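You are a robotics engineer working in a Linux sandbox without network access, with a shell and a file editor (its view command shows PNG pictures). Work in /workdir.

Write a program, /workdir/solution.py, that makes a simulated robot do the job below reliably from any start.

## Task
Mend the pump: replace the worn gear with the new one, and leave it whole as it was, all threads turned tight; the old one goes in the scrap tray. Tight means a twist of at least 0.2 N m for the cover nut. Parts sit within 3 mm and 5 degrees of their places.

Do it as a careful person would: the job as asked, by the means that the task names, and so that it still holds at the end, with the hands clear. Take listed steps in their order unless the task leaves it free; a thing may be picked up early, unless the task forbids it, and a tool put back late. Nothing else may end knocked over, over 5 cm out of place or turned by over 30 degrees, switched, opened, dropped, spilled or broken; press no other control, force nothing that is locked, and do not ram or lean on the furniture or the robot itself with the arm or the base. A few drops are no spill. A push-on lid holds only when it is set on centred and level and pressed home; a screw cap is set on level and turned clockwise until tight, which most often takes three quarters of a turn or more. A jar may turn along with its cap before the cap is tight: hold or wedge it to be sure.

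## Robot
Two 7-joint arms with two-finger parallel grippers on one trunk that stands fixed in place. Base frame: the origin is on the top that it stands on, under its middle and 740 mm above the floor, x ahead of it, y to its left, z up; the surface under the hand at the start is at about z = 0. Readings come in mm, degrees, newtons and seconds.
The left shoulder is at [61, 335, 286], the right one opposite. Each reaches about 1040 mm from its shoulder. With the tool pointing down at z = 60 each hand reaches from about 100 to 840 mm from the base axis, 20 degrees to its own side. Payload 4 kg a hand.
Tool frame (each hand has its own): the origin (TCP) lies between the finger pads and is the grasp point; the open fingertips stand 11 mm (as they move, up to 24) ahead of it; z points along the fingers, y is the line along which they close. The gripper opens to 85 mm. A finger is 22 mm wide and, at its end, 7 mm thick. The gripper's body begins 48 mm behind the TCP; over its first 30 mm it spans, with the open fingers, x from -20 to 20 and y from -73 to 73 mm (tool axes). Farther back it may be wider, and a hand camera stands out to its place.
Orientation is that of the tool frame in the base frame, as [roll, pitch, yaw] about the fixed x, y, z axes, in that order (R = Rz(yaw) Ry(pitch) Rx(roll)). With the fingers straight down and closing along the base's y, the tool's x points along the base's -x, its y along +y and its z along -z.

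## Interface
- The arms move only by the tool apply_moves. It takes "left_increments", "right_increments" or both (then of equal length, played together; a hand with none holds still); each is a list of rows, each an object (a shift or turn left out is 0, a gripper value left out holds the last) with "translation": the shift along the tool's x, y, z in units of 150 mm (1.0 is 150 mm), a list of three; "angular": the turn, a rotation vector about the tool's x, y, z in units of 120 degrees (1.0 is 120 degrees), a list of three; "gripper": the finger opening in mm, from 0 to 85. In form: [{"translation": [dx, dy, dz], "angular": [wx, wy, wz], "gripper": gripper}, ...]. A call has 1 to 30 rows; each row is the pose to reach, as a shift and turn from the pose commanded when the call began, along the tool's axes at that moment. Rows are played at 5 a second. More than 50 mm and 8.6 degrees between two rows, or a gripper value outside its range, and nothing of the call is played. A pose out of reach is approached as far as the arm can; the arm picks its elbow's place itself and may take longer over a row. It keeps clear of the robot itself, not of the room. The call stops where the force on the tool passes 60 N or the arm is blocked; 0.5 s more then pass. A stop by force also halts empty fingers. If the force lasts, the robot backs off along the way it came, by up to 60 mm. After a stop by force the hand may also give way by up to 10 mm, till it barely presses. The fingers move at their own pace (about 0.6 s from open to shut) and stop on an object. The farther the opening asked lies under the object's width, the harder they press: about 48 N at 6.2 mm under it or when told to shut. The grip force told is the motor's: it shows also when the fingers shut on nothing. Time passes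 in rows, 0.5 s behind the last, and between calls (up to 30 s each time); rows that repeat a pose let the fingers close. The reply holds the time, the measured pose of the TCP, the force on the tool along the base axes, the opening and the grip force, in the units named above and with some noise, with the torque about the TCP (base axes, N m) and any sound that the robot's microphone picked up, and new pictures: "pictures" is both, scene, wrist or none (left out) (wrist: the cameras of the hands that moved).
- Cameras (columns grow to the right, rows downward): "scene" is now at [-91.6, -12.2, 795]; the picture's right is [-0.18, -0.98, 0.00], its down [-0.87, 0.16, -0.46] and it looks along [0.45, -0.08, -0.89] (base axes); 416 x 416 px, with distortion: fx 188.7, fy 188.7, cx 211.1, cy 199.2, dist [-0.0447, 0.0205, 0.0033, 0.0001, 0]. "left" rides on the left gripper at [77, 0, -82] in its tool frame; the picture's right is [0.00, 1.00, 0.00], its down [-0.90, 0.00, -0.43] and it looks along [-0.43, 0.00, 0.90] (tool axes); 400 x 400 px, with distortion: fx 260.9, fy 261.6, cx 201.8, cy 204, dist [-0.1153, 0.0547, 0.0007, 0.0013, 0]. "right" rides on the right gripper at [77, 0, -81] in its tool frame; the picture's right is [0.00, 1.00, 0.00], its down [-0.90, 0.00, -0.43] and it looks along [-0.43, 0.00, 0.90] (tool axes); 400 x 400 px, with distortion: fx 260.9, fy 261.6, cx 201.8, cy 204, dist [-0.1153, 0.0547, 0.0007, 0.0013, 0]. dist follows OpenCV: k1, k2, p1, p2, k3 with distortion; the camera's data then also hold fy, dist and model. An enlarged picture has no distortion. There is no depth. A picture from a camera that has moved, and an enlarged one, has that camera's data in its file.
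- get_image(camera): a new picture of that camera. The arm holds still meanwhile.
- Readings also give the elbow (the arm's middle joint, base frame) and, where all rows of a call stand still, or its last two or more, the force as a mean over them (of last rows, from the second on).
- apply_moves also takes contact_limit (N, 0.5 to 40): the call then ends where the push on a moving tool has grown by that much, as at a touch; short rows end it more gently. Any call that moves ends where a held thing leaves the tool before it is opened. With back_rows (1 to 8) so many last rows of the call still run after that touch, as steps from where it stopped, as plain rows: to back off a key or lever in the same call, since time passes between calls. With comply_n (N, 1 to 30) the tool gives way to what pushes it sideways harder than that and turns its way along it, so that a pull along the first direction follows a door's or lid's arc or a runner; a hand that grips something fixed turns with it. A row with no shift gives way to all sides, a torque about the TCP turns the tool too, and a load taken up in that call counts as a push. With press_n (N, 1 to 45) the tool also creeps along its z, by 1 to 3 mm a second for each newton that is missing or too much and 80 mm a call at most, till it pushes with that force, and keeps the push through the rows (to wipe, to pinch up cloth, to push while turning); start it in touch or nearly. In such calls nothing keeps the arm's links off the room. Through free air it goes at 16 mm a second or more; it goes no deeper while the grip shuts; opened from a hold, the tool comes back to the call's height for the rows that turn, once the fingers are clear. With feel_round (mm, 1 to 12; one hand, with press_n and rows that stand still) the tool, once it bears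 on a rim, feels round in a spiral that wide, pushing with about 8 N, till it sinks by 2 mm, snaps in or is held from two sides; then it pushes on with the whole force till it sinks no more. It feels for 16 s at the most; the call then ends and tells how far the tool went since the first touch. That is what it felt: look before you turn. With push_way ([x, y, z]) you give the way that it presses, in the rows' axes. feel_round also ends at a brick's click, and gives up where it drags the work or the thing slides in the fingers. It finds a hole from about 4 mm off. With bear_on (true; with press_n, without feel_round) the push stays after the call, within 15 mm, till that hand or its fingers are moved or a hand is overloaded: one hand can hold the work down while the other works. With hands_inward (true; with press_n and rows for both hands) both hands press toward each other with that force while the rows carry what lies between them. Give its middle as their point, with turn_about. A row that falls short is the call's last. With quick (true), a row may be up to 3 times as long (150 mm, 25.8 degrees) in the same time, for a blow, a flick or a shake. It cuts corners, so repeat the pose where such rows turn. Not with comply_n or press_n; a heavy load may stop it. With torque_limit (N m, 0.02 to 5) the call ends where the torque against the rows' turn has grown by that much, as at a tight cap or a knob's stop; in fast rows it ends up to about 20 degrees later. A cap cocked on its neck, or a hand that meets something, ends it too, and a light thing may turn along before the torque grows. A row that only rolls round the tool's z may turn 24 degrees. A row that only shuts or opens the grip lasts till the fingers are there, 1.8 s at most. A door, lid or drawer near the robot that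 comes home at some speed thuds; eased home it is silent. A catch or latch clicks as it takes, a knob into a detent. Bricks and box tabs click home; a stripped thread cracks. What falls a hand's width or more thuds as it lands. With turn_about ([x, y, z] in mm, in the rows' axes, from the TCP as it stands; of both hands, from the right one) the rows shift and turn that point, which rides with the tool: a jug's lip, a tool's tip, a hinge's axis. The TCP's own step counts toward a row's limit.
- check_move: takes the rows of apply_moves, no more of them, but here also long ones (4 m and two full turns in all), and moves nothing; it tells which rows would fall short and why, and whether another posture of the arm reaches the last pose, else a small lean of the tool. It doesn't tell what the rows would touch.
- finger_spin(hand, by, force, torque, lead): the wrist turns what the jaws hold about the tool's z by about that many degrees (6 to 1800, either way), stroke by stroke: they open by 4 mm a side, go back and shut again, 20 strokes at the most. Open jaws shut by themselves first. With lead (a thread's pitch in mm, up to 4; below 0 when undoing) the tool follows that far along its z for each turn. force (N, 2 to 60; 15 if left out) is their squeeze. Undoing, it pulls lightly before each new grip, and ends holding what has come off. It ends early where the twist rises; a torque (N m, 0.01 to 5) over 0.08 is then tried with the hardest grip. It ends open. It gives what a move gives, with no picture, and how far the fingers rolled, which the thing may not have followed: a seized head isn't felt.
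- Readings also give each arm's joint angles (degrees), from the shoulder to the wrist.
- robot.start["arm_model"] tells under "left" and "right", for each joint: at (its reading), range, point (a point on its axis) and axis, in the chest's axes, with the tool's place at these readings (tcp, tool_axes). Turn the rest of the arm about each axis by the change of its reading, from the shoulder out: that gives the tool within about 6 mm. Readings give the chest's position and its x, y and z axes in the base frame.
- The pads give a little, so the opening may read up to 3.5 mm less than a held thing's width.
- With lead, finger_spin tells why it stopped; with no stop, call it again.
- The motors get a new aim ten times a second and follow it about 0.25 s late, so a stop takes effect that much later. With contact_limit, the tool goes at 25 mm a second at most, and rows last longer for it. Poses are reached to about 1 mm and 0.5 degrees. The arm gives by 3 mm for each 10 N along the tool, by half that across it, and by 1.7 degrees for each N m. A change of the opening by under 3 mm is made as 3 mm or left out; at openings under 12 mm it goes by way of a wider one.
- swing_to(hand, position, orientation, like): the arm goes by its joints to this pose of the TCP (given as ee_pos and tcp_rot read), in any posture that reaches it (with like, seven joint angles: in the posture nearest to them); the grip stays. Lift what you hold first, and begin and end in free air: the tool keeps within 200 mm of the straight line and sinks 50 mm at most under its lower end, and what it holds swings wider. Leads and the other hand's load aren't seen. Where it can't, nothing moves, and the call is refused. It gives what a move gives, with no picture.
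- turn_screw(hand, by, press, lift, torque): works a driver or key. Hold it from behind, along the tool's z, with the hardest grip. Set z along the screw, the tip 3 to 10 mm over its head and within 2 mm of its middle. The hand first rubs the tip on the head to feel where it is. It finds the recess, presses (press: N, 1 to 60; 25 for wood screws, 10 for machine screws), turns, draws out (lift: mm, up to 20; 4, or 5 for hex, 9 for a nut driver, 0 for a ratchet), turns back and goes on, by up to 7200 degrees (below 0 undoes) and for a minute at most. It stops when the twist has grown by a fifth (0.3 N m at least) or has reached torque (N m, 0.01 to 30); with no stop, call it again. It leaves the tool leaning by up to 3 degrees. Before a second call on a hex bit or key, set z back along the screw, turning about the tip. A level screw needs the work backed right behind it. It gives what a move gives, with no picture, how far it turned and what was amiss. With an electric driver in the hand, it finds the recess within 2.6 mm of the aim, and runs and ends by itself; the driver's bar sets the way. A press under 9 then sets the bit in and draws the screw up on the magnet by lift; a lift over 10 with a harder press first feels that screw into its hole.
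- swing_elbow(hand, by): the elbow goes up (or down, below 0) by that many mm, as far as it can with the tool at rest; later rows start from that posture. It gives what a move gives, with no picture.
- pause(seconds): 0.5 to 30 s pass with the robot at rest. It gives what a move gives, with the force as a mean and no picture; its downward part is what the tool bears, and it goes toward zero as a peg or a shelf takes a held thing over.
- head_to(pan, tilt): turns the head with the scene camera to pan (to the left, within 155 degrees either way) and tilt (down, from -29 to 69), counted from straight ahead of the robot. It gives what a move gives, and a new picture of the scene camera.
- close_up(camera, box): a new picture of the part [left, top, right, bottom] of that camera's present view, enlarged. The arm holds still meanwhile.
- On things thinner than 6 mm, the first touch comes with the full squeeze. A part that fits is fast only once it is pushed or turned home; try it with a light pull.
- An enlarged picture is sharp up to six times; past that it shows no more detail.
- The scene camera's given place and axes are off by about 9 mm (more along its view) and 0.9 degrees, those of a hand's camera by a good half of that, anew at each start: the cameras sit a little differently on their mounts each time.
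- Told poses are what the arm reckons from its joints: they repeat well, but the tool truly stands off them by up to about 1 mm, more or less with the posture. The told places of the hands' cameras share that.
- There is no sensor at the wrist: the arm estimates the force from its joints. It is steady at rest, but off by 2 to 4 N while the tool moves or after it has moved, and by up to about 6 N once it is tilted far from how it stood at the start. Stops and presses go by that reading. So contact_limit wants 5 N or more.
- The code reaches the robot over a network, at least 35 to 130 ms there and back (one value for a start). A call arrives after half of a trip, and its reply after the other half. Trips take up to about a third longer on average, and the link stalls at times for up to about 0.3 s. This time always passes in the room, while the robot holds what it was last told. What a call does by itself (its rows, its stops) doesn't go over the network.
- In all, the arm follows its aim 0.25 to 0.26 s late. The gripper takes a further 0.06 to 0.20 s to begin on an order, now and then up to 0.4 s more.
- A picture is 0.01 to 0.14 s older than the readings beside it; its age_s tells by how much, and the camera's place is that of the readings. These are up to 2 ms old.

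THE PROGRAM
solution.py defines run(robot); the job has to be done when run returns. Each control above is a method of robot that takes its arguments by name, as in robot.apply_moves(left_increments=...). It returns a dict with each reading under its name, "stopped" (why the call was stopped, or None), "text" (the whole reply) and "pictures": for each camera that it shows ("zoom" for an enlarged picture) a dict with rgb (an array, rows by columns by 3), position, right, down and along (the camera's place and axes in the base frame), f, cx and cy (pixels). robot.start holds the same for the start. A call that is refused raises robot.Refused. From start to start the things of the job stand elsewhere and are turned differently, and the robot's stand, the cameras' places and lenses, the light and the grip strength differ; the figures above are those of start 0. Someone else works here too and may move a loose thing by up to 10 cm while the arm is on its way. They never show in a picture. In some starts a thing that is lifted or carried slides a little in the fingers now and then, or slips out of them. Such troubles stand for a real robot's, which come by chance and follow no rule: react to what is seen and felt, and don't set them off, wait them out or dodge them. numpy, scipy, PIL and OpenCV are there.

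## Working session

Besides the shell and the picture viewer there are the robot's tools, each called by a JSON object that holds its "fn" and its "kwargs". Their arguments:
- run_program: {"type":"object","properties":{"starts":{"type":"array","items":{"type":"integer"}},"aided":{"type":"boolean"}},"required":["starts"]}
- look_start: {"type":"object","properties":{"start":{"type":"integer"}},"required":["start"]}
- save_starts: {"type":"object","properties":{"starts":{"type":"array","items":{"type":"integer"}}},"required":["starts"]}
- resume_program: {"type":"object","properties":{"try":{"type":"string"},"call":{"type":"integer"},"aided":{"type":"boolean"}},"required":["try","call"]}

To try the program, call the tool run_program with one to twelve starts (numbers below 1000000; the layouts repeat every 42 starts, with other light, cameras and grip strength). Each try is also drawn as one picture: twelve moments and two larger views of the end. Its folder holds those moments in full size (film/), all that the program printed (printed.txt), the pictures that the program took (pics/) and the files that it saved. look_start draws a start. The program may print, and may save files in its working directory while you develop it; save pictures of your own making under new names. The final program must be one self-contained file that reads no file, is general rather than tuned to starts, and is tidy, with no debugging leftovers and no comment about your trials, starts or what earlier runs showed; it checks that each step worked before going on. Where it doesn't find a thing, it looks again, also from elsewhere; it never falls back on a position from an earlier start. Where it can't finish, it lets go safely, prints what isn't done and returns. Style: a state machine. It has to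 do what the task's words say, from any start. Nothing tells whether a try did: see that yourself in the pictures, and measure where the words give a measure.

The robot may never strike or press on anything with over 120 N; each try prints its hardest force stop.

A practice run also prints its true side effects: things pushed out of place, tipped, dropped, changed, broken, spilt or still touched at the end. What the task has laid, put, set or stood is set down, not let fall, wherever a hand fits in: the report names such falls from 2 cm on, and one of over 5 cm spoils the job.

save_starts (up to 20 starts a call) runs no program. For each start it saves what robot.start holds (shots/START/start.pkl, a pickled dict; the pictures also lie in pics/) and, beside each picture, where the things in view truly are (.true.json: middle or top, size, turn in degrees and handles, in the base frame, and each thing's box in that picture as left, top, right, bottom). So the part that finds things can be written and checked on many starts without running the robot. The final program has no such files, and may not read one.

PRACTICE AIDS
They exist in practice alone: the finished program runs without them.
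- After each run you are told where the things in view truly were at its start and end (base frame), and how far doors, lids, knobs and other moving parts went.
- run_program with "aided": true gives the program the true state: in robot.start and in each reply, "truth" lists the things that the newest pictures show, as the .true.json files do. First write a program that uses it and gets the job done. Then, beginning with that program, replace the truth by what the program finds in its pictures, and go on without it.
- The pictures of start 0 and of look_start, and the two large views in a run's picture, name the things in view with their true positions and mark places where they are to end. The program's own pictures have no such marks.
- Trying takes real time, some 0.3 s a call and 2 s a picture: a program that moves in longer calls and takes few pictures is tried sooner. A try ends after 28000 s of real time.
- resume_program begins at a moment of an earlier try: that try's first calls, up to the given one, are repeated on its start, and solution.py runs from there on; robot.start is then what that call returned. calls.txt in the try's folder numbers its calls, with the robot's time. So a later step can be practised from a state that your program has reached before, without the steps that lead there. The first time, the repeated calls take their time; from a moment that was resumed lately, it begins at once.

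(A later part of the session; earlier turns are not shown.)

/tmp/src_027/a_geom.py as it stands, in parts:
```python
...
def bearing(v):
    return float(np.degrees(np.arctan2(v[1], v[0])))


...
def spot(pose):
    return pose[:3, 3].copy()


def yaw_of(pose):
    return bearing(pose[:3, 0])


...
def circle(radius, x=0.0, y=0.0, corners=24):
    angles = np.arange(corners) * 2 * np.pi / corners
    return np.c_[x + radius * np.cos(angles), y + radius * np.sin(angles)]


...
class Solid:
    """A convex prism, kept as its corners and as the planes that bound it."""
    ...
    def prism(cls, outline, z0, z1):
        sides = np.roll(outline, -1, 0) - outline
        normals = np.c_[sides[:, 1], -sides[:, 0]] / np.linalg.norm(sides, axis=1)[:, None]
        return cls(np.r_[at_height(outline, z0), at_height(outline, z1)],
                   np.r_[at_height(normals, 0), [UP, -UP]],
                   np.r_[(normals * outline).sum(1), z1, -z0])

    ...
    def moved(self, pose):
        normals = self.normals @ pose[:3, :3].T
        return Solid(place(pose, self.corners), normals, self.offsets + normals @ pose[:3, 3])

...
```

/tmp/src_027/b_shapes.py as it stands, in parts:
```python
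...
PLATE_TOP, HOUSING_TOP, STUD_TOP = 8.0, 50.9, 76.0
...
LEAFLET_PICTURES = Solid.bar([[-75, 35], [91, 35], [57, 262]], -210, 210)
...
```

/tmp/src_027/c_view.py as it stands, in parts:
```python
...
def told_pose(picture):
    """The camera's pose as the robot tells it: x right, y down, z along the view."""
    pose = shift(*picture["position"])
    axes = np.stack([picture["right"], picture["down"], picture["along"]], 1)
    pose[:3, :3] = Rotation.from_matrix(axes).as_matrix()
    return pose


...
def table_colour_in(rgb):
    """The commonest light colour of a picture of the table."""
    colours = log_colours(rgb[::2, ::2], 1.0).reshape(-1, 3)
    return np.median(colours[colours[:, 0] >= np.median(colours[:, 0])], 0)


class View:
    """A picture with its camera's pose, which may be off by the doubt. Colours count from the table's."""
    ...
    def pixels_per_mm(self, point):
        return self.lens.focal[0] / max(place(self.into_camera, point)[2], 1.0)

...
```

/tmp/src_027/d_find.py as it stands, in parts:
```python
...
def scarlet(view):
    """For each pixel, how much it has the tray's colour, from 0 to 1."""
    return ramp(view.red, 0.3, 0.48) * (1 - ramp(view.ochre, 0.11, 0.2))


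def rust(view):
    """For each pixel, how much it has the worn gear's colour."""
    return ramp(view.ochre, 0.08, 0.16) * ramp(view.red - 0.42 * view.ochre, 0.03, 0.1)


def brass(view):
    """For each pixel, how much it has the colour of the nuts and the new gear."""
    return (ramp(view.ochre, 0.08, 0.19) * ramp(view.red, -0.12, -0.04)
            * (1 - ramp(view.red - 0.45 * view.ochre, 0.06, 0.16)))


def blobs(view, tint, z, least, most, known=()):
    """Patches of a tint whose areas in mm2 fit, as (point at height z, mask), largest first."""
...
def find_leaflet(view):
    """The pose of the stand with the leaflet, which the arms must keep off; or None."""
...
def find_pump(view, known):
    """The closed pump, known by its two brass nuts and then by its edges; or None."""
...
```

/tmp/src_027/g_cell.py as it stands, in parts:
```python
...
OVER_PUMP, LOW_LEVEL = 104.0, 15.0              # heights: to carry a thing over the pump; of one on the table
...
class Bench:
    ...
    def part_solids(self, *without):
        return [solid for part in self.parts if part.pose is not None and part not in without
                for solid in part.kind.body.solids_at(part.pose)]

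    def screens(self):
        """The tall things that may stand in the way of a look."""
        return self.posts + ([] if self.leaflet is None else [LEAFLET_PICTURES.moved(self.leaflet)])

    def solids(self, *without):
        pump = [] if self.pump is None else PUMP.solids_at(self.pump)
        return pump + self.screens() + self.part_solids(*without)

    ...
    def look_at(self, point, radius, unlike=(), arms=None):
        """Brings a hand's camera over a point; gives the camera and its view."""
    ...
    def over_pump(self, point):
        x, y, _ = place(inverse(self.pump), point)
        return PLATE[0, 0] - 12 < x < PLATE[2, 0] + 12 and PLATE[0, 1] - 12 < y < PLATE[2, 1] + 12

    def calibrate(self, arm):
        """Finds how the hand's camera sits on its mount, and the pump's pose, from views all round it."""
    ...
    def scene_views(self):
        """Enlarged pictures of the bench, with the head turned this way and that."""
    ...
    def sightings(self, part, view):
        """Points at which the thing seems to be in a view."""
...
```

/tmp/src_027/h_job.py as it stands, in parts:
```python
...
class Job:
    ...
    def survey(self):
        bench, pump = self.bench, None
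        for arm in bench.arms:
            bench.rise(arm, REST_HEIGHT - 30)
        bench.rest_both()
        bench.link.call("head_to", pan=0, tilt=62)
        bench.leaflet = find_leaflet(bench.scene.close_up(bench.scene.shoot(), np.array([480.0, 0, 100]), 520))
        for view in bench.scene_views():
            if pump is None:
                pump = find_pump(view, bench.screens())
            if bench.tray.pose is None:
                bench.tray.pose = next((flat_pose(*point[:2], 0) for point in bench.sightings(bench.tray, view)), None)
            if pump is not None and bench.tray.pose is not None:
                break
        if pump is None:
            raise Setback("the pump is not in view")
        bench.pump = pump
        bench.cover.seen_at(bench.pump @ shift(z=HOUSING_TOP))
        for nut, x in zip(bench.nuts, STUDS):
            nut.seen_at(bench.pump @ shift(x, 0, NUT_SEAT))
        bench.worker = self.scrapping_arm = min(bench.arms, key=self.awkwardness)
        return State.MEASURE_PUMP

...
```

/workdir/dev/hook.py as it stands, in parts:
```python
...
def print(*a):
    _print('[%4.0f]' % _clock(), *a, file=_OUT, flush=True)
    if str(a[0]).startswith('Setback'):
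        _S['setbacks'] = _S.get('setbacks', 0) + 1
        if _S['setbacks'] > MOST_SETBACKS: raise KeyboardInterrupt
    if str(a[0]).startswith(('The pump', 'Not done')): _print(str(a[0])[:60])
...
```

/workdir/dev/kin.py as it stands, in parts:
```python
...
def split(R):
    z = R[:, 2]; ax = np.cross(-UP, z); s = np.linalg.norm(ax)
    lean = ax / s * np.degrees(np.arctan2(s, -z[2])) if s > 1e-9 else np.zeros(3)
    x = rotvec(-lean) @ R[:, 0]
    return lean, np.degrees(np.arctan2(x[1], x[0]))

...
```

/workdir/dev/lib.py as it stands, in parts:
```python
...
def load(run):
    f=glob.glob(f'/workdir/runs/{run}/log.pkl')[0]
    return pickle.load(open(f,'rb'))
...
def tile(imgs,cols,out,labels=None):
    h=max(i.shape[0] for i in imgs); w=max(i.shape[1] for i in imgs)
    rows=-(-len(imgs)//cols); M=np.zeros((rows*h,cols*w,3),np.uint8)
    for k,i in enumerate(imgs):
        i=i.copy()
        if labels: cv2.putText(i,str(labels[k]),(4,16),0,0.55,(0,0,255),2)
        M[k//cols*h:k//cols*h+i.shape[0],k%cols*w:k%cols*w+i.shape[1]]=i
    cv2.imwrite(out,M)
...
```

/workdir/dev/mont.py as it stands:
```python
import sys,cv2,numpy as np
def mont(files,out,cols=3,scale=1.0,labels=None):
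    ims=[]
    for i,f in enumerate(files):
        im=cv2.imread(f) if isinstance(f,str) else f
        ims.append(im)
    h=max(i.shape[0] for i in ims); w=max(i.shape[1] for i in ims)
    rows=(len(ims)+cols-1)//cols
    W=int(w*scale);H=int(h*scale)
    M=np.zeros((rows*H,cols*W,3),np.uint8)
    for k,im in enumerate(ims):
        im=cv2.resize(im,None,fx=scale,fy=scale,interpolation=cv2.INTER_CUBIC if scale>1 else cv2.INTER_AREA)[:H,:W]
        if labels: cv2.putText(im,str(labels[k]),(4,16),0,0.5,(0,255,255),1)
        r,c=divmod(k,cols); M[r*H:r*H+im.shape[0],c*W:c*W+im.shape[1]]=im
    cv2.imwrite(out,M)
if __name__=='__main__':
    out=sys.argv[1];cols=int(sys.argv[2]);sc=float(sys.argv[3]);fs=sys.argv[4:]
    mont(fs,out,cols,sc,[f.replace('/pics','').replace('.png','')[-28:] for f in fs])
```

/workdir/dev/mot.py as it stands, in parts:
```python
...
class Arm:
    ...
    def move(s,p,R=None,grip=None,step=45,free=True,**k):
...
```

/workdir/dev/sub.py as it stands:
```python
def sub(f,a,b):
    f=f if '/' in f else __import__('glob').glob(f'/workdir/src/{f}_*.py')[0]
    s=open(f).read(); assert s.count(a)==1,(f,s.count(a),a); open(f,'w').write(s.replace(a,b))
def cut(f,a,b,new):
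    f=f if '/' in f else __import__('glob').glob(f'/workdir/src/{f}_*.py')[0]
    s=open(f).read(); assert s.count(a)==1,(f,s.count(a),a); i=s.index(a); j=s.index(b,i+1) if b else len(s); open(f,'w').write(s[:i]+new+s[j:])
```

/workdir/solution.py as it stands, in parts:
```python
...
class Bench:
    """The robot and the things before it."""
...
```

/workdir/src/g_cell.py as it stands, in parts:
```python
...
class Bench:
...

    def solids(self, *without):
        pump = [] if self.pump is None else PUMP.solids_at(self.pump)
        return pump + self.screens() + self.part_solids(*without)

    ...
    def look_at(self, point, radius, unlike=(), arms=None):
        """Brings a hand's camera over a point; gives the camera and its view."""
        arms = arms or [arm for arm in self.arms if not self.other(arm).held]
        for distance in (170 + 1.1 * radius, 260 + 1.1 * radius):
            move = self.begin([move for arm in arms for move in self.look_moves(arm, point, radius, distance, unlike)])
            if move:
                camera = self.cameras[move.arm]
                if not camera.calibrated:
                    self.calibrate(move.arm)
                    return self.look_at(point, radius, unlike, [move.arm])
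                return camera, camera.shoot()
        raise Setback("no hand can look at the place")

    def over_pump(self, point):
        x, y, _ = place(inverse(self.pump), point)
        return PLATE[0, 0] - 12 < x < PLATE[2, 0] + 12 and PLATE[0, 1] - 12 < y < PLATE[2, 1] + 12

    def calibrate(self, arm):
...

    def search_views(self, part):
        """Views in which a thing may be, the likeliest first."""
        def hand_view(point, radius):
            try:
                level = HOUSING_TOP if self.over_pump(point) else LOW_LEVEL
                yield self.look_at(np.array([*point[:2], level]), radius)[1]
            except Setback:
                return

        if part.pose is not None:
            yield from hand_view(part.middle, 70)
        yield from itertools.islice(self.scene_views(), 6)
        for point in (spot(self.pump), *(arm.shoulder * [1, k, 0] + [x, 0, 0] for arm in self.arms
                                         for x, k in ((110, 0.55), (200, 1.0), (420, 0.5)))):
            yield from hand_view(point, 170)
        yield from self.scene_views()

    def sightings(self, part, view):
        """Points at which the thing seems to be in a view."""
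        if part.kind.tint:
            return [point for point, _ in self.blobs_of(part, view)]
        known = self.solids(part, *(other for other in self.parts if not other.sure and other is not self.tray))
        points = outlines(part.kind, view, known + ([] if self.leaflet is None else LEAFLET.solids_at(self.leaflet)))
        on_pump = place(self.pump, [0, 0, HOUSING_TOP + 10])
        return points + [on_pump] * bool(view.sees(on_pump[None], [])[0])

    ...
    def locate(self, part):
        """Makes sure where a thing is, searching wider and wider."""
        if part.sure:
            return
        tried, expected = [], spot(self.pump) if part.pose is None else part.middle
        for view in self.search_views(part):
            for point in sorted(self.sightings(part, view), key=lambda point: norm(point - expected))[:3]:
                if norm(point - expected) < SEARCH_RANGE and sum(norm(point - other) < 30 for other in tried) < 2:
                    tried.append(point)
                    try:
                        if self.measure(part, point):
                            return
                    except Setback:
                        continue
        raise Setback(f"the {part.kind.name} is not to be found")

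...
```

{"fn": "run_program", "kwargs": {"starts": [100,101,102,103,104,105,106,107,108,109,110,111], "aided": false}}

```text
start 100: the program ran to its end; ended at 781 s after 489 calls; force stops 0; side effects: none; picture: runs/027_start100/film.png
truly, at the start (base frame, mm): new gear middle [212.0, 255.0, 22.0], turned -129.0 degrees; pump cover middle [213.0, 90.0, 62.0], turned -90.0 degrees; cover nut middle [213.0, 136.0, 73.0], turned -90.0 degrees; cover nut middle [213.0, 44.0, 73.0], turned -90.0 degrees; scrap tray top [203.0, -250.0, 4.0], turned -90.0 degrees; leaflet middle [564.0, 138.0, 133.0], turned -103.0 degrees; scrap tray middle [203.0, -250.0, 15.0], turned -90.0 degrees
truly, at the end (base frame, mm): pump cover middle [213.0, 90.0, 62.0], turned -90.0 degrees; cover nut middle [213.0, 136.0, 73.0], turned 93.0 degrees; cover nut middle [213.0, 44.0, 73.0], turned -62.0 degrees; worn gear middle [211.0, -240.0, 23.0], turned -123.0 degrees; scrap tray top [203.0, -250.0, 4.0], turned -90.0 degrees; leaflet middle [564.0, 138.0, 133.0], turned -103.0 degrees; scrap tray middle [203.0, -250.0, 15.0], turned -90.0 degrees; long roller middle [-27.0, -170.0, 23.0], turned -98.0 degrees
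Setback while undoing the cover nuts: the cover nut left the fingers.
Setback while putting the cover on: the cover left the fingers.
Setback while putting the cover nuts on: the cover nut left the fingers.
The pump is mended.

start 101: the program ran to its end; ended at 298 s after 586 calls; force stops 0; side effects: none; picture: runs/027_start101/film.png
truly, at the start (base frame, mm): new gear middle [86.0, 191.0, 22.0], turned 75.0 degrees; pump cover middle [213.0, 40.0, 62.0], turned -90.0 degrees; cover nut middle [213.0, 86.0, 73.0], turned -90.0 degrees; cover nut middle [213.0, -6.0, 73.0], turned -90.0 degrees; scrap tray top [203.0, -300.0, 4.0], turned -90.0 degrees; leaflet middle [567.0, 127.0, 133.0], turned -90.0 degrees; scrap tray middle [203.0, -300.0, 15.0], turned -90.0 degrees; gear holder middle [178.0, 370.0, 9.0], turned -90.0 degrees
truly, at the end (base frame, mm): new gear middle [86.0, 191.0, 22.0], turned 75.0 degrees; pump cover middle [213.0, 40.0, 62.0], turned -90.0 degrees; cover nut middle [213.0, 86.0, 73.0], turned -90.0 degrees; cover nut middle [213.0, -6.0, 73.0], turned -90.0 degrees; scrap tray top [203.0, -300.0, 4.0], turned -90.0 degrees; leaflet middle [567.0, 127.0, 133.0], turned -90.0 degrees; scrap tray middle [203.0, -300.0, 15.0], turned -90.0 degrees; gear holder middle [178.0, 370.0, 9.0], turned -90.0 degrees
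Setback while finding the pump: the pump is not in view.
Setback while finding the pump: the pump is not in view.
Setback while finding the pump: the pump is not in view.
Setback while finding the pump: the pump is not in view.
Setback while finding the pump: the pump is not in view.
Setback while finding the pump: the pump is not in view.
Setback while finding the pump: the pump is not in view.
Setback while finding the pump: the pump is not in view.
Setback while finding the pump: the pump is not in view.
Setback while finding the pump: the pump is not in view.
Setback while finding the pump: the pump is not in view.
Setback while finding the pump: the pump is not in view.
Setback while finding the pump: the pump is not in view.
Setback while finding the pump: the pump is not in view.
Setback while finding the pump: the pump is not in view.
Setback while finding the pump: the pump is not in view.
Setback while finding the pump: the pump is not in view.
Setback while finding the pump: the pump is not in view.
Setback while finding the pump: the pump is not in view.
Setback while finding the pump: the pump is not in view.
Not done: finding the pump; measuring the pump; finding the new gear; undoing the cover nuts; laying the cover nuts aside; taking the cover off; finding the worn gear; putting the worn gear into the scrap tray; putting the new gear in; putting the cover on; putting the cover nuts on; tightening the cover nuts; looking the pump over.

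start 102: the program ran to its end; ended at 669 s after 417 calls; force stops 0; side effects: none; picture: runs/027_start102/film.png
truly, at the start (base frame, mm): new gear middle [125.0, 58.0, 22.0], turned -60.0 degrees; pump cover middle [213.0, 40.0, 62.0], turned -90.0 degrees; cover nut middle [213.0, 86.0, 73.0], turned -90.0 degrees; cover nut middle [213.0, -6.0, 73.0], turned -90.0 degrees; scrap tray top [203.0, -300.0, 4.0], turned -90.0 degrees; leaflet middle [534.0, -36.0, 133.0], turned -93.0 degrees; scrap tray middle [203.0, -300.0, 15.0], turned -90.0 degrees
truly, at the end (base frame, mm): pump cover middle [213.0, 41.0, 62.0], turned -90.0 degrees; cover nut middle [213.0, 86.0, 73.0], turned 76.0 degrees; cover nut middle [213.0, -6.0, 73.0], turned 76.0 degrees; worn gear middle [209.0, -298.0, 23.0], turned -143.0 degrees; scrap tray top [203.0, -300.0, 4.0], turned -90.0 degrees; leaflet middle [534.0, -36.0, 133.0], turned -93.0 degrees; scrap tray middle [203.0, -300.0, 15.0], turned -90.0 degrees; long roller middle [-27.0, -220.0, 23.0], turned -98.0 degrees
Setback while putting the new gear in: the fingers shut at 0 mm, not at 12 mm.
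The pump is mended.

start 103: the program ran to its end; ended at 697 s after 432 calls; force stops 0; side effects: none; picture: runs/027_start103/film.png
truly, at the start (base frame, mm): new gear middle [234.0, -189.0, 22.0], turned -165.0 degrees; pump cover middle [510.0, -87.0, 62.0], turned 0.0 degrees; cover nut middle [464.0, -87.0, 73.0], turned 0.0 degrees; cover nut middle [556.0, -87.0, 73.0], turned 0.0 degrees; scrap tray top [850.0, -97.0, 4.0], turned 0.0 degrees; leaflet middle [543.0, 254.0, 133.0], turned 6.0 degrees; long roller middle [770.0, -327.0, 23.0], turned -8.0 degrees
truly, at the end (base frame, mm): pump cover middle [511.0, -87.0, 62.0], turned 0.0 degrees; cover nut middle [464.0, -87.0, 73.0], turned 141.0 degrees; cover nut middle [556.0, -87.0, 73.0], turned 121.0 degrees; scrap tray top [851.0, -97.0, 4.0], turned 0.0 degrees; leaflet middle [543.0, 254.0, 133.0], turned 6.0 degrees; gear holder middle [180.0, -122.0, 9.0], turned 0.0 degrees
Setback while putting the new gear in: the new gear is no longer where it was.
The pump is mended.

start 104: the program ran to its end; ended at 685 s after 400 calls; force stops 0; side effects: none; picture: runs/027_start104/film.png
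truly, at the start (base frame, mm): new gear middle [184.0, 139.0, 22.0], turned -109.0 degrees; pump cover middle [213.0, -10.0, 62.0], turned -90.0 degrees; cover nut middle [213.0, 36.0, 73.0], turned -90.0 degrees; cover nut middle [213.0, -56.0, 73.0], turned -90.0 degrees; scrap tray top [203.0, -350.0, 4.0], turned -90.0 degrees; leaflet middle [565.0, 26.0, 133.0], turned -82.0 degrees; scrap tray middle [203.0, -350.0, 15.0], turned -90.0 degrees
truly, at the end (base frame, mm): pump cover middle [213.0, -9.0, 62.0], turned -90.0 degrees; cover nut middle [213.0, 36.0, 73.0], turned 53.0 degrees; cover nut middle [213.0, -56.0, 73.0], turned -157.0 degrees; worn gear middle [210.0, -351.0, 23.0], turned -138.0 degrees; scrap tray top [203.0, -350.0, 4.0], turned -90.0 degrees; long roller middle [-27.0, -270.0, 23.0], turned -98.0 degrees; scrap tray middle [203.0, -350.0, 15.0], turned -90.0 degrees; leaflet middle [565.0, 26.0, 133.0], turned -82.0 degrees
Setback while putting the cover on: the fingers shut at 0 mm, not at 28 mm.
The pump is mended.

start 105: the program ran to its end; ended at 704 s after 442 calls; force stops 0; side effects: none; picture: runs/027_start105/film.png
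truly, at the start (base frame, mm): new gear middle [325.0, 342.0, 22.0], turned -24.0 degrees; pump cover middle [213.0, -10.0, 62.0], turned -90.0 degrees; cover nut middle [213.0, 36.0, 73.0], turned -90.0 degrees; cover nut middle [213.0, -56.0, 73.0], turned -90.0 degrees; scrap tray top [203.0, -350.0, 4.0], turned -90.0 degrees; leaflet middle [572.0, -91.0, 133.0], turned -101.0 degrees; scrap tray middle [203.0, -350.0, 15.0], turned -90.0 degrees
truly, at the end (base frame, mm): new gear middle [213.0, -25.0, 47.0], turned 36.0 degrees; pump cover middle [213.0, -9.0, 62.0], turned -90.0 degrees; cover nut middle [213.0, 36.0, 73.0], turned 80.0 degrees; cover nut middle [213.0, -56.0, 73.0], turned 47.0 degrees; worn gear middle [222.0, -352.0, 23.0], turned -137.0 degrees; scrap tray top [203.0, -350.0, 4.0], turned -90.0 degrees; leaflet middle [572.0, -91.0, 133.0], turned -101.0 degrees; scrap tray middle [203.0, -350.0, 15.0], turned -90.0 degrees; long roller middle [-27.0, -270.0, 23.0], turned -98.0 degrees
Setback while putting the worn gear into the scrap tray: the tray is no longer where it was.
The pump is mended.

start 106: the program ran to its end; ended at 666 s after 409 calls; force stops 0; side effects: none; picture: runs/027_start106/film.png
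truly, at the start (base frame, mm): new gear middle [61.0, 223.0, 22.0], turned -68.0 degrees; pump cover middle [213.0, -110.0, 62.0], turned -90.0 degrees; cover nut middle [213.0, -64.0, 73.0], turned -90.0 degrees; cover nut middle [213.0, -156.0, 73.0], turned -90.0 degrees; leaflet middle [495.0, -213.0, 133.0], turned -91.0 degrees; scrap tray middle [203.0, -450.0, 15.0], turned -90.0 degrees
truly, at the end (base frame, mm): pump cover middle [213.0, -109.0, 62.0], turned -90.0 degrees; cover nut middle [213.0, -64.0, 73.0], turned 61.0 degrees; cover nut middle [213.0, -156.0, 73.0], turned 76.0 degrees; worn gear middle [213.0, -450.0, 23.0], turned -172.0 degrees; scrap tray top [203.0, -450.0, 4.0], turned -90.0 degrees; leaflet middle [495.0, -213.0, 133.0], turned -91.0 degrees; scrap tray middle [203.0, -450.0, 15.0], turned -90.0 degrees
The pump is mended.

start 107: the program ran to its end; ended at 764 s after 482 calls; force stops 0; side effects: none; picture: runs/027_start107/film.png
truly, at the start (base frame, mm): new gear middle [213.0, -205.0, 22.0], turned -73.0 degrees; pump cover middle [510.0, -87.0, 62.0], turned 0.0 degrees; cover nut middle [464.0, -87.0, 73.0], turned 0.0 degrees; cover nut middle [556.0, -87.0, 73.0], turned 0.0 degrees; scrap tray top [850.0, -97.0, 4.0], turned 0.0 degrees; leaflet middle [405.0, 248.0, 133.0], turned -16.0 degrees; long roller middle [770.0, -327.0, 23.0], turned -8.0 degrees
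truly, at the end (base frame, mm): pump cover middle [510.0, -87.0, 62.0], turned 0.0 degrees; cover nut middle [464.0, -87.0, 73.0], turned 140.0 degrees; cover nut middle [556.0, -87.0, 73.0], turned 150.0 degrees; scrap tray top [851.0, -97.0, 4.0], turned 0.0 degrees; leaflet middle [405.0, 248.0, 133.0], turned -16.0 degrees; gear holder middle [180.0, -122.0, 9.0], turned 0.0 degrees; long roller middle [770.0, -327.0, 23.0], turned -8.0 degrees
Setback while putting the cover on: the cover left the fingers.
Setback while putting the cover nuts on: the fingers shut at 0 mm, not at 26 mm.
The pump is mended.

start 108: the program ran to its end; ended at 701 s after 409 calls; force stops 0; side effects: none; picture: runs/027_start108/film.png
truly, at the start (base frame, mm): new gear middle [237.0, 387.0, 22.0], turned -59.0 degrees; pump cover middle [213.0, -10.0, 62.0], turned -90.0 degrees; cover nut middle [213.0, 36.0, 73.0], turned -90.0 degrees; cover nut middle [213.0, -56.0, 73.0], turned -90.0 degrees; scrap tray top [203.0, -350.0, 4.0], turned -90.0 degrees; leaflet middle [560.0, 86.0, 133.0], turned -88.0 degrees; gear holder middle [178.0, 320.0, 9.0], turned -90.0 degrees; scrap tray middle [203.0, -350.0, 15.0], turned -90.0 degrees
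truly, at the end (base frame, mm): new gear middle [213.0, -25.0, 47.0], turned -73.0 degrees; pump cover middle [214.0, -10.0, 62.0], turned -90.0 degrees; cover nut middle [213.0, 36.0, 73.0], turned 71.0 degrees; cover nut middle [213.0, -56.0, 73.0], turned 74.0 degrees; worn gear middle [209.0, -345.0, 23.0], turned -138.0 degrees; scrap tray top [203.0, -350.0, 4.0], turned -90.0 degrees; leaflet middle [560.0, 86.0, 133.0], turned -88.0 degrees; long roller middle [-27.0, -270.0, 23.0], turned -98.0 degrees; scrap tray middle [203.0, -350.0, 15.0], turned -90.0 degrees
The pump is mended.

start 109: the program ran to its end; ended at 692 s after 406 calls; force stops 0; side effects: none; picture: runs/027_start109/film.png
truly, at the start (base frame, mm): new gear middle [96.0, 185.0, 22.0], turned -136.0 degrees; pump cover middle [263.0, 140.0, 62.0], turned -90.0 degrees; cover nut middle [263.0, 186.0, 73.0], turned -90.0 degrees; cover nut middle [263.0, 94.0, 73.0], turned -90.0 degrees; scrap tray top [253.0, -200.0, 4.0], turned -90.0 degrees; scrap tray middle [253.0, -200.0, 15.0], turned -90.0 degrees; leaflet middle [625.0, 263.0, 133.0], turned -83.0 degrees; gear holder middle [228.0, 470.0, 9.0], turned -90.0 degrees; long roller middle [23.0, -120.0, 23.0], turned -98.0 degrees
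truly, at the end (base frame, mm): pump cover middle [263.0, 141.0, 62.0], turned -90.0 degrees; cover nut middle [263.0, 186.0, 73.0], turned 60.0 degrees; cover nut middle [263.0, 94.0, 73.0], turned 143.0 degrees; worn gear middle [250.0, -203.0, 26.0], turned -99.0 degrees; scrap tray top [253.0, -200.0, 4.0], turned -90.0 degrees; leaflet middle [625.0, 263.0, 133.0], turned -83.0 degrees; long roller middle [23.0, -120.0, 23.0], turned -98.0 degrees; scrap tray middle [253.0, -200.0, 15.0], turned -90.0 degrees
Setback while putting the cover nuts on: the fingers shut at 0 mm, not at 26 mm.
The pump is mended.

start 110: the program ran to its end; ended at 699 s after 434 calls; force stops 0; side effects: none; picture: runs/027_start110/film.png
truly, at the start (base frame, mm): pump cover middle [213.0, -10.0, 62.0], turned -90.0 degrees; cover nut middle [213.0, 36.0, 73.0], turned -90.0 degrees; cover nut middle [213.0, -56.0, 73.0], turned -90.0 degrees; scrap tray top [203.0, -350.0, 4.0], turned -90.0 degrees; leaflet middle [477.0, 18.0, 133.0], turned -82.0 degrees; scrap tray middle [203.0, -350.0, 15.0], turned -90.0 degrees
truly, at the end (base frame, mm): pump cover middle [213.0, -10.0, 62.0], turned -90.0 degrees; cover nut middle [213.0, 36.0, 73.0], turned 79.0 degrees; cover nut middle [213.0, -56.0, 73.0], turned 95.0 degrees; worn gear middle [211.0, -353.0, 23.0], turned -128.0 degrees; scrap tray top [203.0, -350.0, 4.0], turned -90.0 degrees; leaflet middle [477.0, 18.0, 133.0], turned -82.0 degrees; long roller middle [-27.0, -270.0, 23.0], turned -98.0 degrees; scrap tray middle [203.0, -350.0, 15.0], turned -90.0 degrees
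The pump is mended.

start 111: the program ran to its end; ended at 247 s after 586 calls; force stops 0; side effects: none; picture: runs/027_start111/film.png
truly, at the start (base frame, mm): new gear middle [228.0, 203.0, 22.0], turned 104.0 degrees; pump cover middle [213.0, -60.0, 62.0], turned -90.0 degrees; cover nut middle [213.0, -14.0, 73.0], turned -90.0 degrees; cover nut middle [213.0, -106.0, 73.0], turned -90.0 degrees; scrap tray top [203.0, -400.0, 4.0], turned -90.0 degrees; leaflet middle [509.0, -54.0, 133.0], turned -72.0 degrees; scrap tray middle [203.0, -400.0, 15.0], turned -90.0 degrees
truly, at the end (base frame, mm): new gear middle [228.0, 203.0, 22.0], turned 104.0 degrees; pump cover middle [213.0, -60.0, 62.0], turned -90.0 degrees; cover nut middle [213.0, -14.0, 73.0], turned -90.0 degrees; cover nut middle [213.0, -106.0, 73.0], turned -90.0 degrees; scrap tray top [203.0, -400.0, 4.0], turned -90.0 degrees; leaflet middle [509.0, -54.0, 133.0], turned -72.0 degrees; gear holder middle [178.0, 270.0, 9.0], turned -90.0 degrees; scrap tray middle [203.0, -400.0, 15.0], turned -90.0 degrees
Setback while finding the pump: the pump is not in view.
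Setback while finding the pump: the pump is not in view.
Setback while finding the pump: the pump is not in view.
Setback while finding the pump: the pump is not in view.
Setback while finding the pump: the pump is not in view.
Setback while finding the pump: the pump is not in view.
Setback while finding the pump: the pump is not in view.
Setback while finding the pump: the pump is not in view.
Setback while finding the pump: the pump is not in view.
Setback while finding the pump: the pump is not in view.
Setback while finding the pump: the pump is not in view.
Setback while finding the pump: the pump is not in view.
Setback while finding the pump: the pump is not in view.
Setback while finding the pump: the pump is not in view.
Setback while finding the pump: the pump is not in view.
Setback while finding the pump: the pump is not in view.
Setback while finding the pump: the pump is not in view.
Setback while finding the pump: the pump is not in view.
Setback while finding the pump: the pump is not in view.
Setback while finding the pump: the pump is not in view.
Not done: finding the pump; measuring the pump; finding the new gear; undoing the cover nuts; laying the cover nuts aside; taking the cover off; finding the worn gear; putting the worn gear into the scrap tray; putting the new gear in; putting the cover on; putting the cover nuts on; tightening the cover nuts; looking the pump over.
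```

```bash
cd /workdir && ls runs/027_start101/pics | head -30; ls runs/027_start101/pics | wc -l; cat runs/027_start101/pics/$(ls runs/027_start101/pics | grep json | sed -n 6p); head -40 runs/027_start101/calls.txt; ls shots | tr '\n' ' '
```

```text
000_left.json
000_left.png
000_right.json
000_right.png
000_scene.json
000_scene.png
007_scene.json
007_scene.png
008_scene.json
008_scene.png
009_zoom.json
009_zoom.png
010_scene.json
010_scene.png
011_scene.json
011_scene.png
012_zoom.json
012_zoom.png
013_zoom.json
013_zoom.png
014_zoom.json
014_zoom.png
015_zoom.json
015_zoom.png
016_zoom.json
016_zoom.png
017_zoom.json
017_zoom.png
018_scene.json
018_scene.png
1086
{"position": [-89.7, 0.0, 795.7], "right": [0.0009, -1.0, 0.0], "down": [-0.8834, -0.0008, -0.4687], "along": [0.4687, 0.0004, -0.8834], "f": 344.6, "cx": 208.1, "cy": 281.7, "age_s": 0.03}1 1.2 s apply_moves
2 2.4 s apply_moves
3 7.7 s apply_moves
4 12.9 s apply_moves
5 14.2 s head_to
6 14.4 s get_image
7 14.6 s close_up
8 16.8 s head_to
9 16.9 s get_image
10 17.1 s close_up
11 17.3 s close_up
12 17.4 s close_up
13 17.6 s close_up
14 17.8 s close_up
15 18.0 s close_up
16 19.7 s head_to
17 19.9 s get_image
18 20.0 s close_up
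19 20.2 s close_up
20 20.4 s close_up
21 20.5 s close_up
22 20.7 s close_up
23 20.9 s close_up
24 23.2 s head_to
25 23.3 s get_image
26 23.5 s close_up
27 23.6 s close_up
28 23.8 s close_up
29 24.0 s close_up
30 24.1 s close_up
31 24.3 s close_up
32 25.5 s pause
33 26.6 s pause
34 28.4 s head_to
35 28.5 s get_image
36 28.6 s close_up
37 30.9 s head_to
38 31.0 s get_image
39 31.2 s close_up
40 31.4 s close_up
0 1 10 11 12 13 14 15 16 17 18 19 2 20 21 22 23 24 25 26 27 28 29 3 30 31 32 33 34 35 36 37 38 39 4 40 41 42 43 5 6 7 8 9 
```

```bash
cd /workdir && cat > dev/t22.py <<'E'
exec(open('/workdir/dev/lib.py').read())
def pic(run,name):
    d=json.load(open(f'/workdir/runs/{run}/pics/{name}.json')); d['rgb']=cv2.imread(f'/workdir/runs/{run}/pics/{name}.png')[...,::-1].copy(); return d
imgs=[]
for run in sys.argv[1:]:
    names=sorted(f.split('/')[-1][:-4] for f in glob.glob(f'/workdir/runs/{run}/pics/0[0-2]*.png'))
    names=[n for n in names if n[4:] in('scene','zoom') and n[:3]!='000']
    sc=[n for n in names if 'scene' in n]; tc=table_colour_in(pic(run,sc[1])['rgb']); print(run,names[:9],tc)
    imgs.append(pic(run,sc[1])['rgb'][...,::-1])
    for n in names[5:7]:
        p=pic(run,n); v=View(p,told_pose(p),np.eye(4),25.,tc)
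        imgs.append(v.rgb[...,::-1]); imgs.append(np.dstack([brass(v)*255,rust(v)*255,scarlet(v)*255]).astype(np.uint8))
        print(n,[(q,m.sum(),round(m.sum()/v.pixels_per_mm(q)**2)) for q,m in blobs(v,brass,80,20,5000)],find_pump(v,[]) is not None)
tile(imgs,5,'/tmp/a.png')
E
python3 dev/t22.py 027_start101 027_start111 027_start102
```

```text
027_start101 ['007_scene', '008_scene', '009_zoom', '010_scene', '011_scene', '012_zoom', '013_zoom', '014_zoom', '015_zoom'] [5.15 0.03 0.02]
012_zoom [(array([203.34,  81.94,  80.  ]), np.int64(678), 1175), (array([205.57,  -8.25,  80.  ]), np.int64(559), 971), (array([ 70.1 , 176.88,  80.  ]), np.int64(479), 701), (array([501.85, -36.47,  80.  ]), np.int64(151), 365), (array([501.64,  33.22,  80.  ]), np.int64(145), 351), (array([530.29, 122.46,  80.  ]), np.int64(127), 316), (array([542.91, 182.6 ,  80.  ]), np.int64(73), 184), (array([523.38, 299.6 ,  80.  ]), np.int64(43), 106), (array([511.78, 258.35,  80.  ]), np.int64(43), 105)] True
013_zoom [(array([203.72,  82.58,  80.  ]), np.int64(630), 1089), (array([207.99,  -8.35,  80.  ]), np.int64(499), 867), (array([501.34,  33.21,  80.  ]), np.int64(146), 352), (array([501.53, -36.44,  80.  ]), np.int64(146), 352), (array([530.96, 115.48,  80.  ]), np.int64(17), 42)] True
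027_start111 ['005_scene', '006_scene', '007_zoom', '008_scene', '009_scene', '010_zoom', '011_zoom', '012_zoom', '013_zoom'] [ 5.21 -0.01  0.  ]
010_zoom [(array([188.35, -19.49,  80.  ]), np.int64(595), 1015), (array([184.69, 179.01,  80.  ]), np.int64(383), 651), (array([442.26,  41.93,  80.  ]), np.int64(134), 306), (array([441.95, -23.  ,  80.  ]), np.int64(109), 249), (array([443.87, -77.31,  80.  ]), np.int64(107), 245), (array([385.89,  83.69,  80.  ]), np.int64(37), 79), (array([387.61,  47.23,  80.  ]), np.int64(36), 77)] False
011_zoom [(array([188.31, -19.18,  80.  ]), np.int64(568), 969), (array([ 188.8, -108.2,   80. ]), np.int64(558), 952), (array([442.21,  41.88,  80.  ]), np.int64(135), 308), (array([ 444.47, -157.19,   80.  ]), np.int64(131), 300), (array([ 464.94, -220.77,   80.  ]), np.int64(130), 304), (array([442.05, -23.1 ,  80.  ]), np.int64(109), 249), (array([444.02, -77.72,  80.  ]), np.int64(106), 242), (array([385.95,  83.91,  80.  ]), np.int64(35), 75), (array([387.74,  47.02,  80.  ]), np.int64(33), 71)] True
027_start102 ['007_scene', '008_scene', '009_zoom', '010_scene', '011_scene', '012_zoom', '013_zoom', '017_zoom', '023_zoom'] [5.29 0.05 0.04]
012_zoom [(array([212.86, 100.19,  80.  ]), np.int64(658), 1143), (array([214.38,  11.03,  80.  ]), np.int64(517), 900), (array([116.32,  71.32,  80.  ]), np.int64(436), 671), (array([497.3 , -25.15,  80.  ]), np.int64(121), 289), (array([518.72,  31.26,  80.  ]), np.int64(117), 285), (array([541.03,  98.28,  80.  ]), np.int64(77), 192), (array([ 463.11, -100.63,   80.  ]), np.int64(47), 108), (array([504.44, 149.62,  80.  ]), np.int64(41), 99), (array([490.5 , 110.95,  80.  ]), np.int64(39), 92)] True
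013_zoom [(array([214.05,  11.22,  80.  ]), np.int64(528), 918), (array([116.12,  71.48,  80.  ]), np.int64(428), 659), (array([213.21,  90.82,  80.  ]), np.int64(184), 320), (array([ 463.61, -106.89,   80.  ]), np.int64(146), 336), (array([ 458.29, -174.77,   80.  ]), np.int64(146), 334), (array([497.16, -25.23,  80.  ]), np.int64(120), 286), (array([518.69,  31.33,  80.  ]), np.int64(119), 290), (array([541.03,  98.54,  80.  ]), np.int64(77), 192), (array([490.32, 109.21,  80.  ]), np.int64(22), 52)] True
```

View /tmp/a.png

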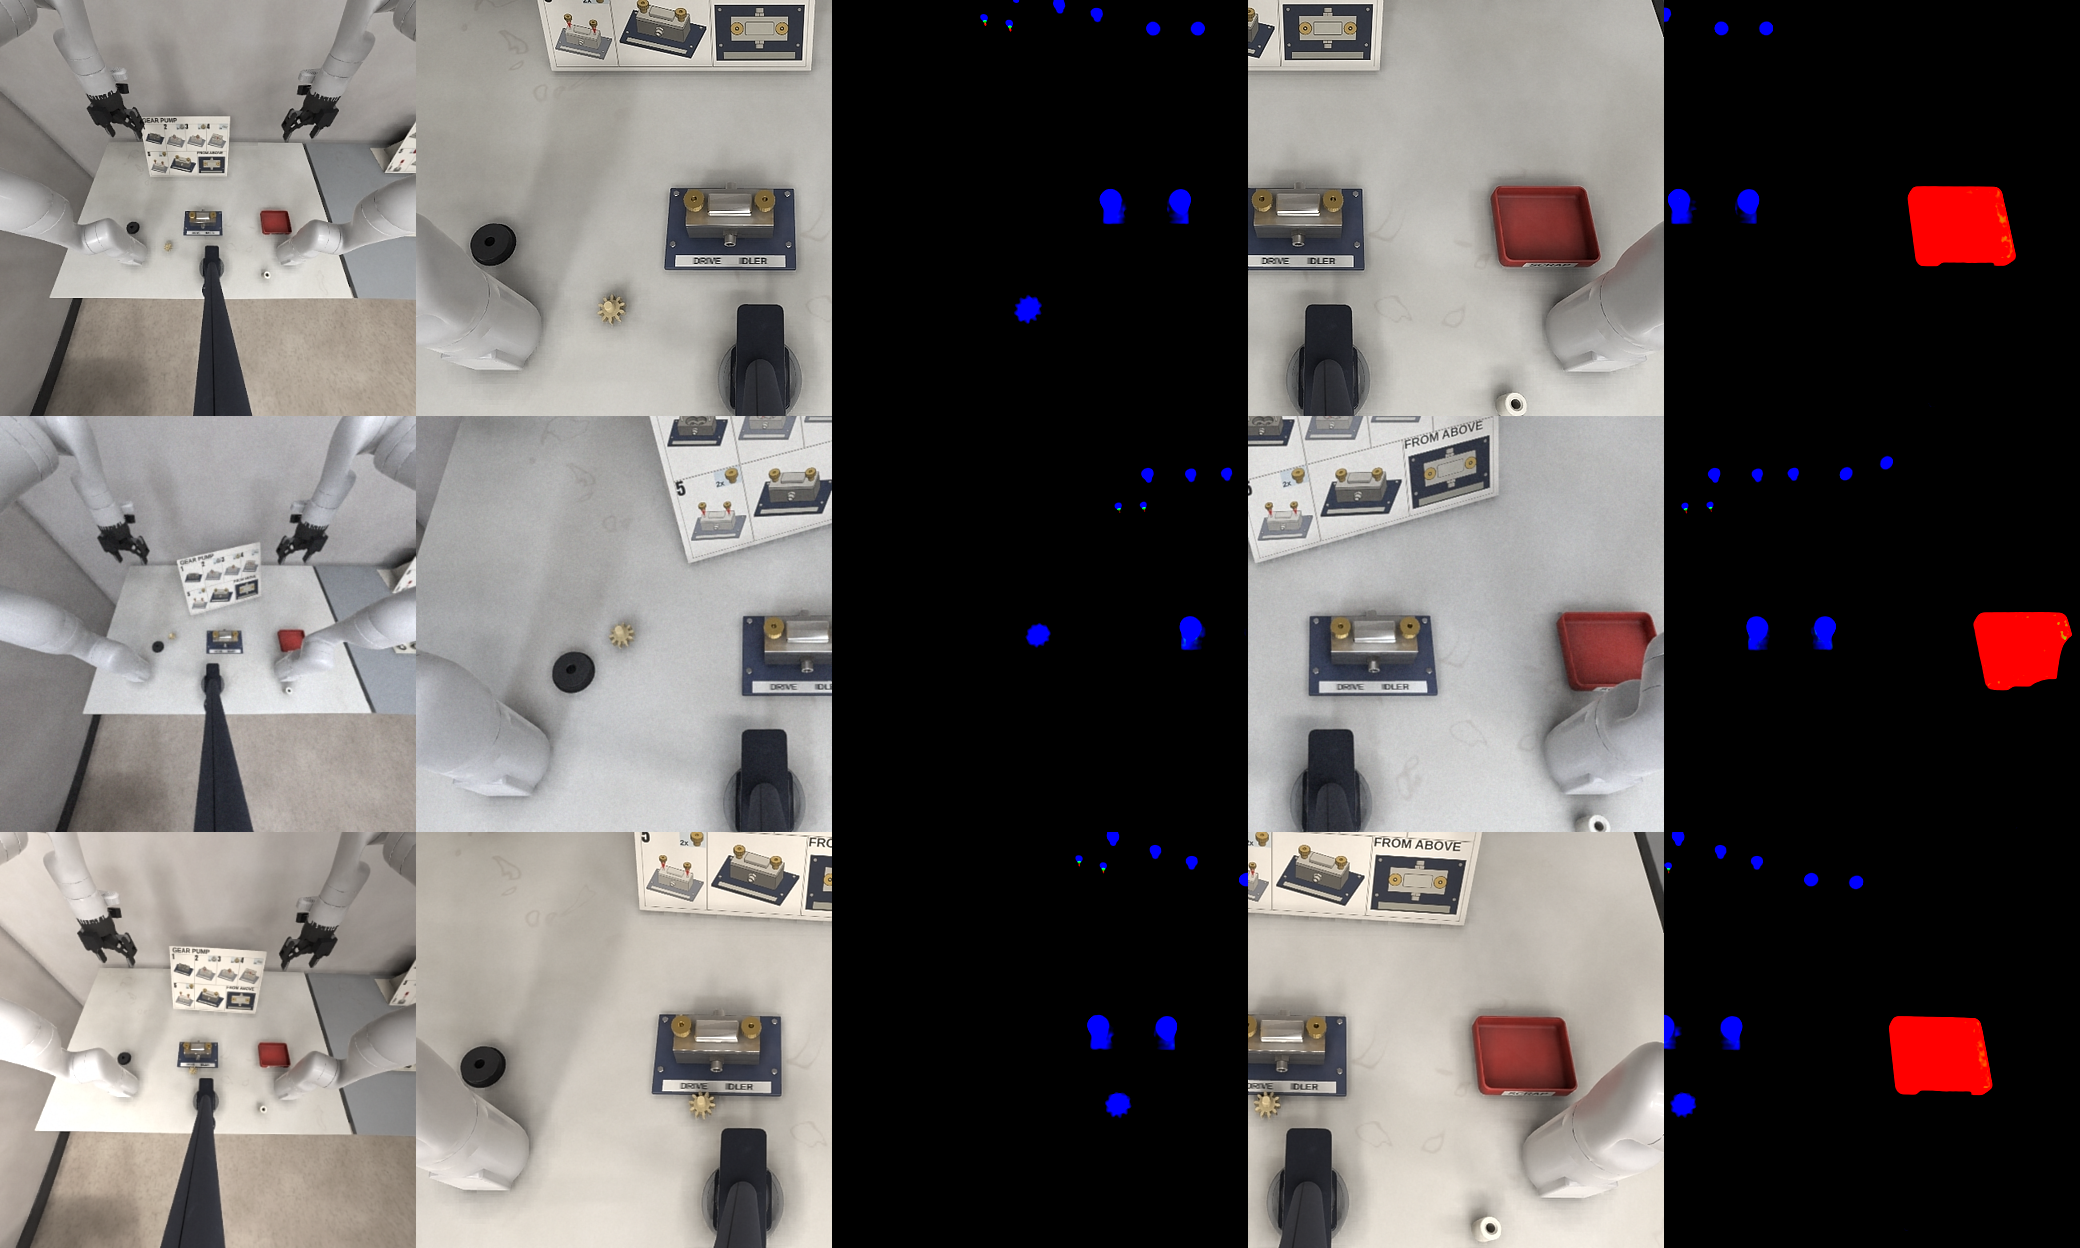

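```bash
cd /workdir && cat > /tmp/t.py <<'E'
exec(open('/workdir/dev/t22.py').read().split('imgs=[]')[0])
posts=[Solid.prism(circle(48,61,y,8),0,340) for y in (335,-335)]+[Solid.prism(circle(45,corners=8),0,400)]
for run,sc,lz,n in(('027_start101','008_scene','009_zoom','013_zoom'),('027_start111','006_scene','007_zoom','011_zoom')):
    tc=table_colour_in(pic(run,sc)['rgb']); mk=lambda n:View(pic(run,n),told_pose(pic(run,n)),np.eye(4),25.,tc)
    lf=find_leaflet(mk(lz)); v=mk(n)
    print(run,spot(lf),yaw_of(lf),'leaflet only',find_pump(v,[LEAFLET_PICTURES.moved(lf)]) is not None,'arm bases',find_pump(v,posts[:2]) is not None,'mast',find_pump(v,posts[2:]) is not None)
E
python3 /tmp/t.py; grep -n "screens\|posts\|leaflet_solid" src/*.py; echo; grep -n "find_pump\|blobs(" /tmp/src_022/*.py; grep -n -A12 "def blobs_of" /tmp/src_022/g_cell.py
```

```text
027_start101 [575.85 122.21  -0.  ] -89.8334334330205 leaflet only True arm bases True mast False
027_start111 [489.59 -60.13  -0.  ] -71.99519560710574 leaflet only True arm bases True mast False
src/g_cell.py:33:        self.posts = [Solid.prism(circle(48, *arm.shoulder[:2], 8), 0, 340) for arm in self.arms]
src/g_cell.py:34:        self.posts.append(Solid.prism(circle(45, corners=8), 0, 400))
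src/g_cell.py:49:    def screens(self):
src/g_cell.py:51:        return self.posts + ([] if self.leaflet is None else [LEAFLET_PICTURES.moved(self.leaflet)])
src/g_cell.py:55:        return pump + self.screens() + self.part_solids(*without)
src/g_cell.py:139:        azimuth, hiding = bearing(point - arm.shoulder), self.screens()
src/g_cell.py:317:        found = blobs(view, part.kind.tint, LOW_LEVEL, least, most, known + self.screens())
src/h_job.py:103:                pump = find_pump(view, bench.screens())

/tmp/src_022/d_find.py:25:def blobs(view, tint, z, least, most, known=()):
/tmp/src_022/d_find.py:115:def find_pump(view, known):
/tmp/src_022/d_find.py:117:    nuts = [point for point, _ in blobs(view, brass, NUT_SEAT + 20, 250, 1500, known)]
/tmp/src_022/g_cell.py:302:        found = blobs(view, part.kind.tint, LOW_LEVEL, least, most, known + self.leaflet_solids()[:1])
/tmp/src_022/h_job.py:104:                pump = find_pump(view, bench.leaflet_solids())
296:    def blobs_of(self, part, view):
297-        least, most = (1500, 40000) if part.kind is SCRAP_TRAY else (130, 3200)
298-        known = [solid for other in (*self.nuts, self.new_gear) if other is not part and other.sure
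299-                 for solid in other.kind.body.solids_at(other.pose)]
300-        if part.pose is None and self.pump is not None:
301-            known += PUMP.solids_at(self.pump) + COVER.solids_at(self.cover.pose)
302-        found = blobs(view, part.kind.tint, LOW_LEVEL, least, most, known + self.leaflet_solids()[:1])
303-        return [(self.likeliest_point(view, point), mask) for point, mask in found]
304-
305-    def likeliest_point(self, view, point):
306-        """The point of the same ray at the pump's height if that is over the pump, else the point itself."""
307-        high = view.on_level(view.project(point), HOUSING_TOP)
308-        return high if self.pump is not None and self.over_pump(high) else point
```

```bash
cd /workdir && python3 - <<'E'
exec(open('dev/sub.py').read())
cut('g','    def screens(self):','    def solids(self','''    def pictures(self):
        """The printed part of the leaflet, which has the colours of the real things."""
        return [] if self.leaflet is None else [LEAFLET_PICTURES.moved(self.leaflet)]

''')
sub('g','return pump + self.screens() + self.part_solids(*without)','return pump + self.posts + self.pictures() + self.part_solids(*without)')
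sub('g','bearing(point - arm.shoulder), self.screens()','bearing(point - arm.shoulder), self.posts + self.pictures()')
sub('g','known + self.screens())','known + self.pictures())')
sub('g','''                if not camera.calibrated:
                    self.calibrate(move.arm)
''','''                if self.pump is not None and not camera.calibrated:
                    self.calibrate(move.arm)
''')
sub('g','''    def over_pump(self, point):
''','''    def over_pump(self, point):
        if self.pump is None:
            return False
''')
sub('g','return high if self.pump is not None and self.over_pump(high) else point','return high if self.over_pump(high) else point')
cut('g','    def search_views(self, part):','    def sightings(','''    def hand_views(self, points, radius):
        """Pictures from above of those points that a hand can look at."""
        for point in points:
            level = HOUSING_TOP if self.over_pump(point) else LOW_LEVEL
            with contextlib.suppress(Setback):
                yield self.look_at(np.array([*point[:2], level]), radius)[1]

    def search_views(self, *likely):
        """Views in which to seek a thing: of its likely places, then of the whole bench by every camera."""
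        yield from self.hand_views(likely, 70)
        yield from itertools.islice(self.scene_views(), 6)
        yield from self.hand_views([] if self.pump is None else [spot(self.pump)], 170)
        yield from self.hand_views([arm.shoulder * [1, share, 0] + [ahead, 0, 0] for arm in self.arms
                                    for ahead, share in ((110, 0.55), (200, 1.0), (420, 0.5))], 170)
        yield from self.scene_views()

''')
sub('g','''        tried, expected = [], spot(self.pump) if part.pose is None else part.middle
        for view in self.search_views(part):
''','''        tried, expected = [], spot(self.pump) if part.pose is None else part.middle
        for view in self.search_views() if part.pose is None else self.search_views(expected):
''')
sub('h','for view in bench.scene_views():','for view in bench.search_views():')
sub('h','find_pump(view, bench.screens())','find_pump(view, bench.pictures())')
E
grep -n "screens\|search_views" src/*.py dev/*.py; sed -n 92,122p src/h_job.py; cat dev/build.sh
```

```text
src/g_cell.py:294:    def search_views(self, *likely):
src/g_cell.py:401:        for view in self.search_views() if part.pose is None else self.search_views(expected):
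src/h_job.py:101:        for view in bench.search_views():
    # Getting to know the bench

    def survey(self):
        bench, pump = self.bench, None
        for arm in bench.arms:
            bench.rise(arm, REST_HEIGHT - 30)
        bench.rest_both()
        bench.link.call("head_to", pan=0, tilt=62)
        bench.leaflet = find_leaflet(bench.scene.close_up(bench.scene.shoot(), np.array([480.0, 0, 100]), 520))
        for view in bench.search_views():
            if pump is None:
                pump = find_pump(view, bench.pictures())
            if bench.tray.pose is None:
                bench.tray.pose = next((flat_pose(*point[:2], 0) for point in bench.sightings(bench.tray, view)), None)
            if pump is not None and bench.tray.pose is not None:
                break
        if pump is None:
            raise Setback("the pump is not in view")
        bench.pump = pump
        bench.cover.seen_at(bench.pump @ shift(z=HOUSING_TOP))
        for nut, x in zip(bench.nuts, STUDS):
            nut.seen_at(bench.pump @ shift(x, 0, NUT_SEAT))
        bench.worker = self.scrapping_arm = min(bench.arms, key=self.awkwardness)
        return State.MEASURE_PUMP

    def awkwardness(self, arm):
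        def radius(part):
            return norm((spot(part.pose) - arm.shoulder)[:2])

        tray = self.bench.tray
        return (sum(max(0.0, 300 - radius(nut), radius(nut) - 620) for nut in self.bench.nuts)
#!/bin/bash
# build.sh final | dev [stop state]
cd /workdir; cat src/*.py > solution.py
if [ "$1" = dev ]; then sed "s/^STOP_AT = None/STOP_AT = ${2:+\'$2\'}${2:-None}/; s/'$2'$2/'$2'/" dev/hook.py >> solution.py; fi
python3 -c "import ast;ast.parse(open('solution.py').read())" && wc -l solution.py
```

```bash
cd /workdir && python3 - <<'E'
exec(open('dev/sub.py').read())
sub('g','def search_views(self, *likely):','def search_views(self, likely=()):')
sub('g','self.search_views() if part.pose is None else self.search_views(expected):','self.search_views([] if part.pose is None else [expected]):')
E
dev/build.sh dev undo_nut && cat >> solution.py <<'E'

# DEV ONLY: the survey must do without the scene camera
_sv = Bench.scene_views
Bench.scene_views = lambda b: iter(()) if b.pump is None else _sv(b)
E
grep -n "^STOP_AT" solution.py
```

```text
2291 solution.py
2282:STOP_AT = 'undo_nut'
```

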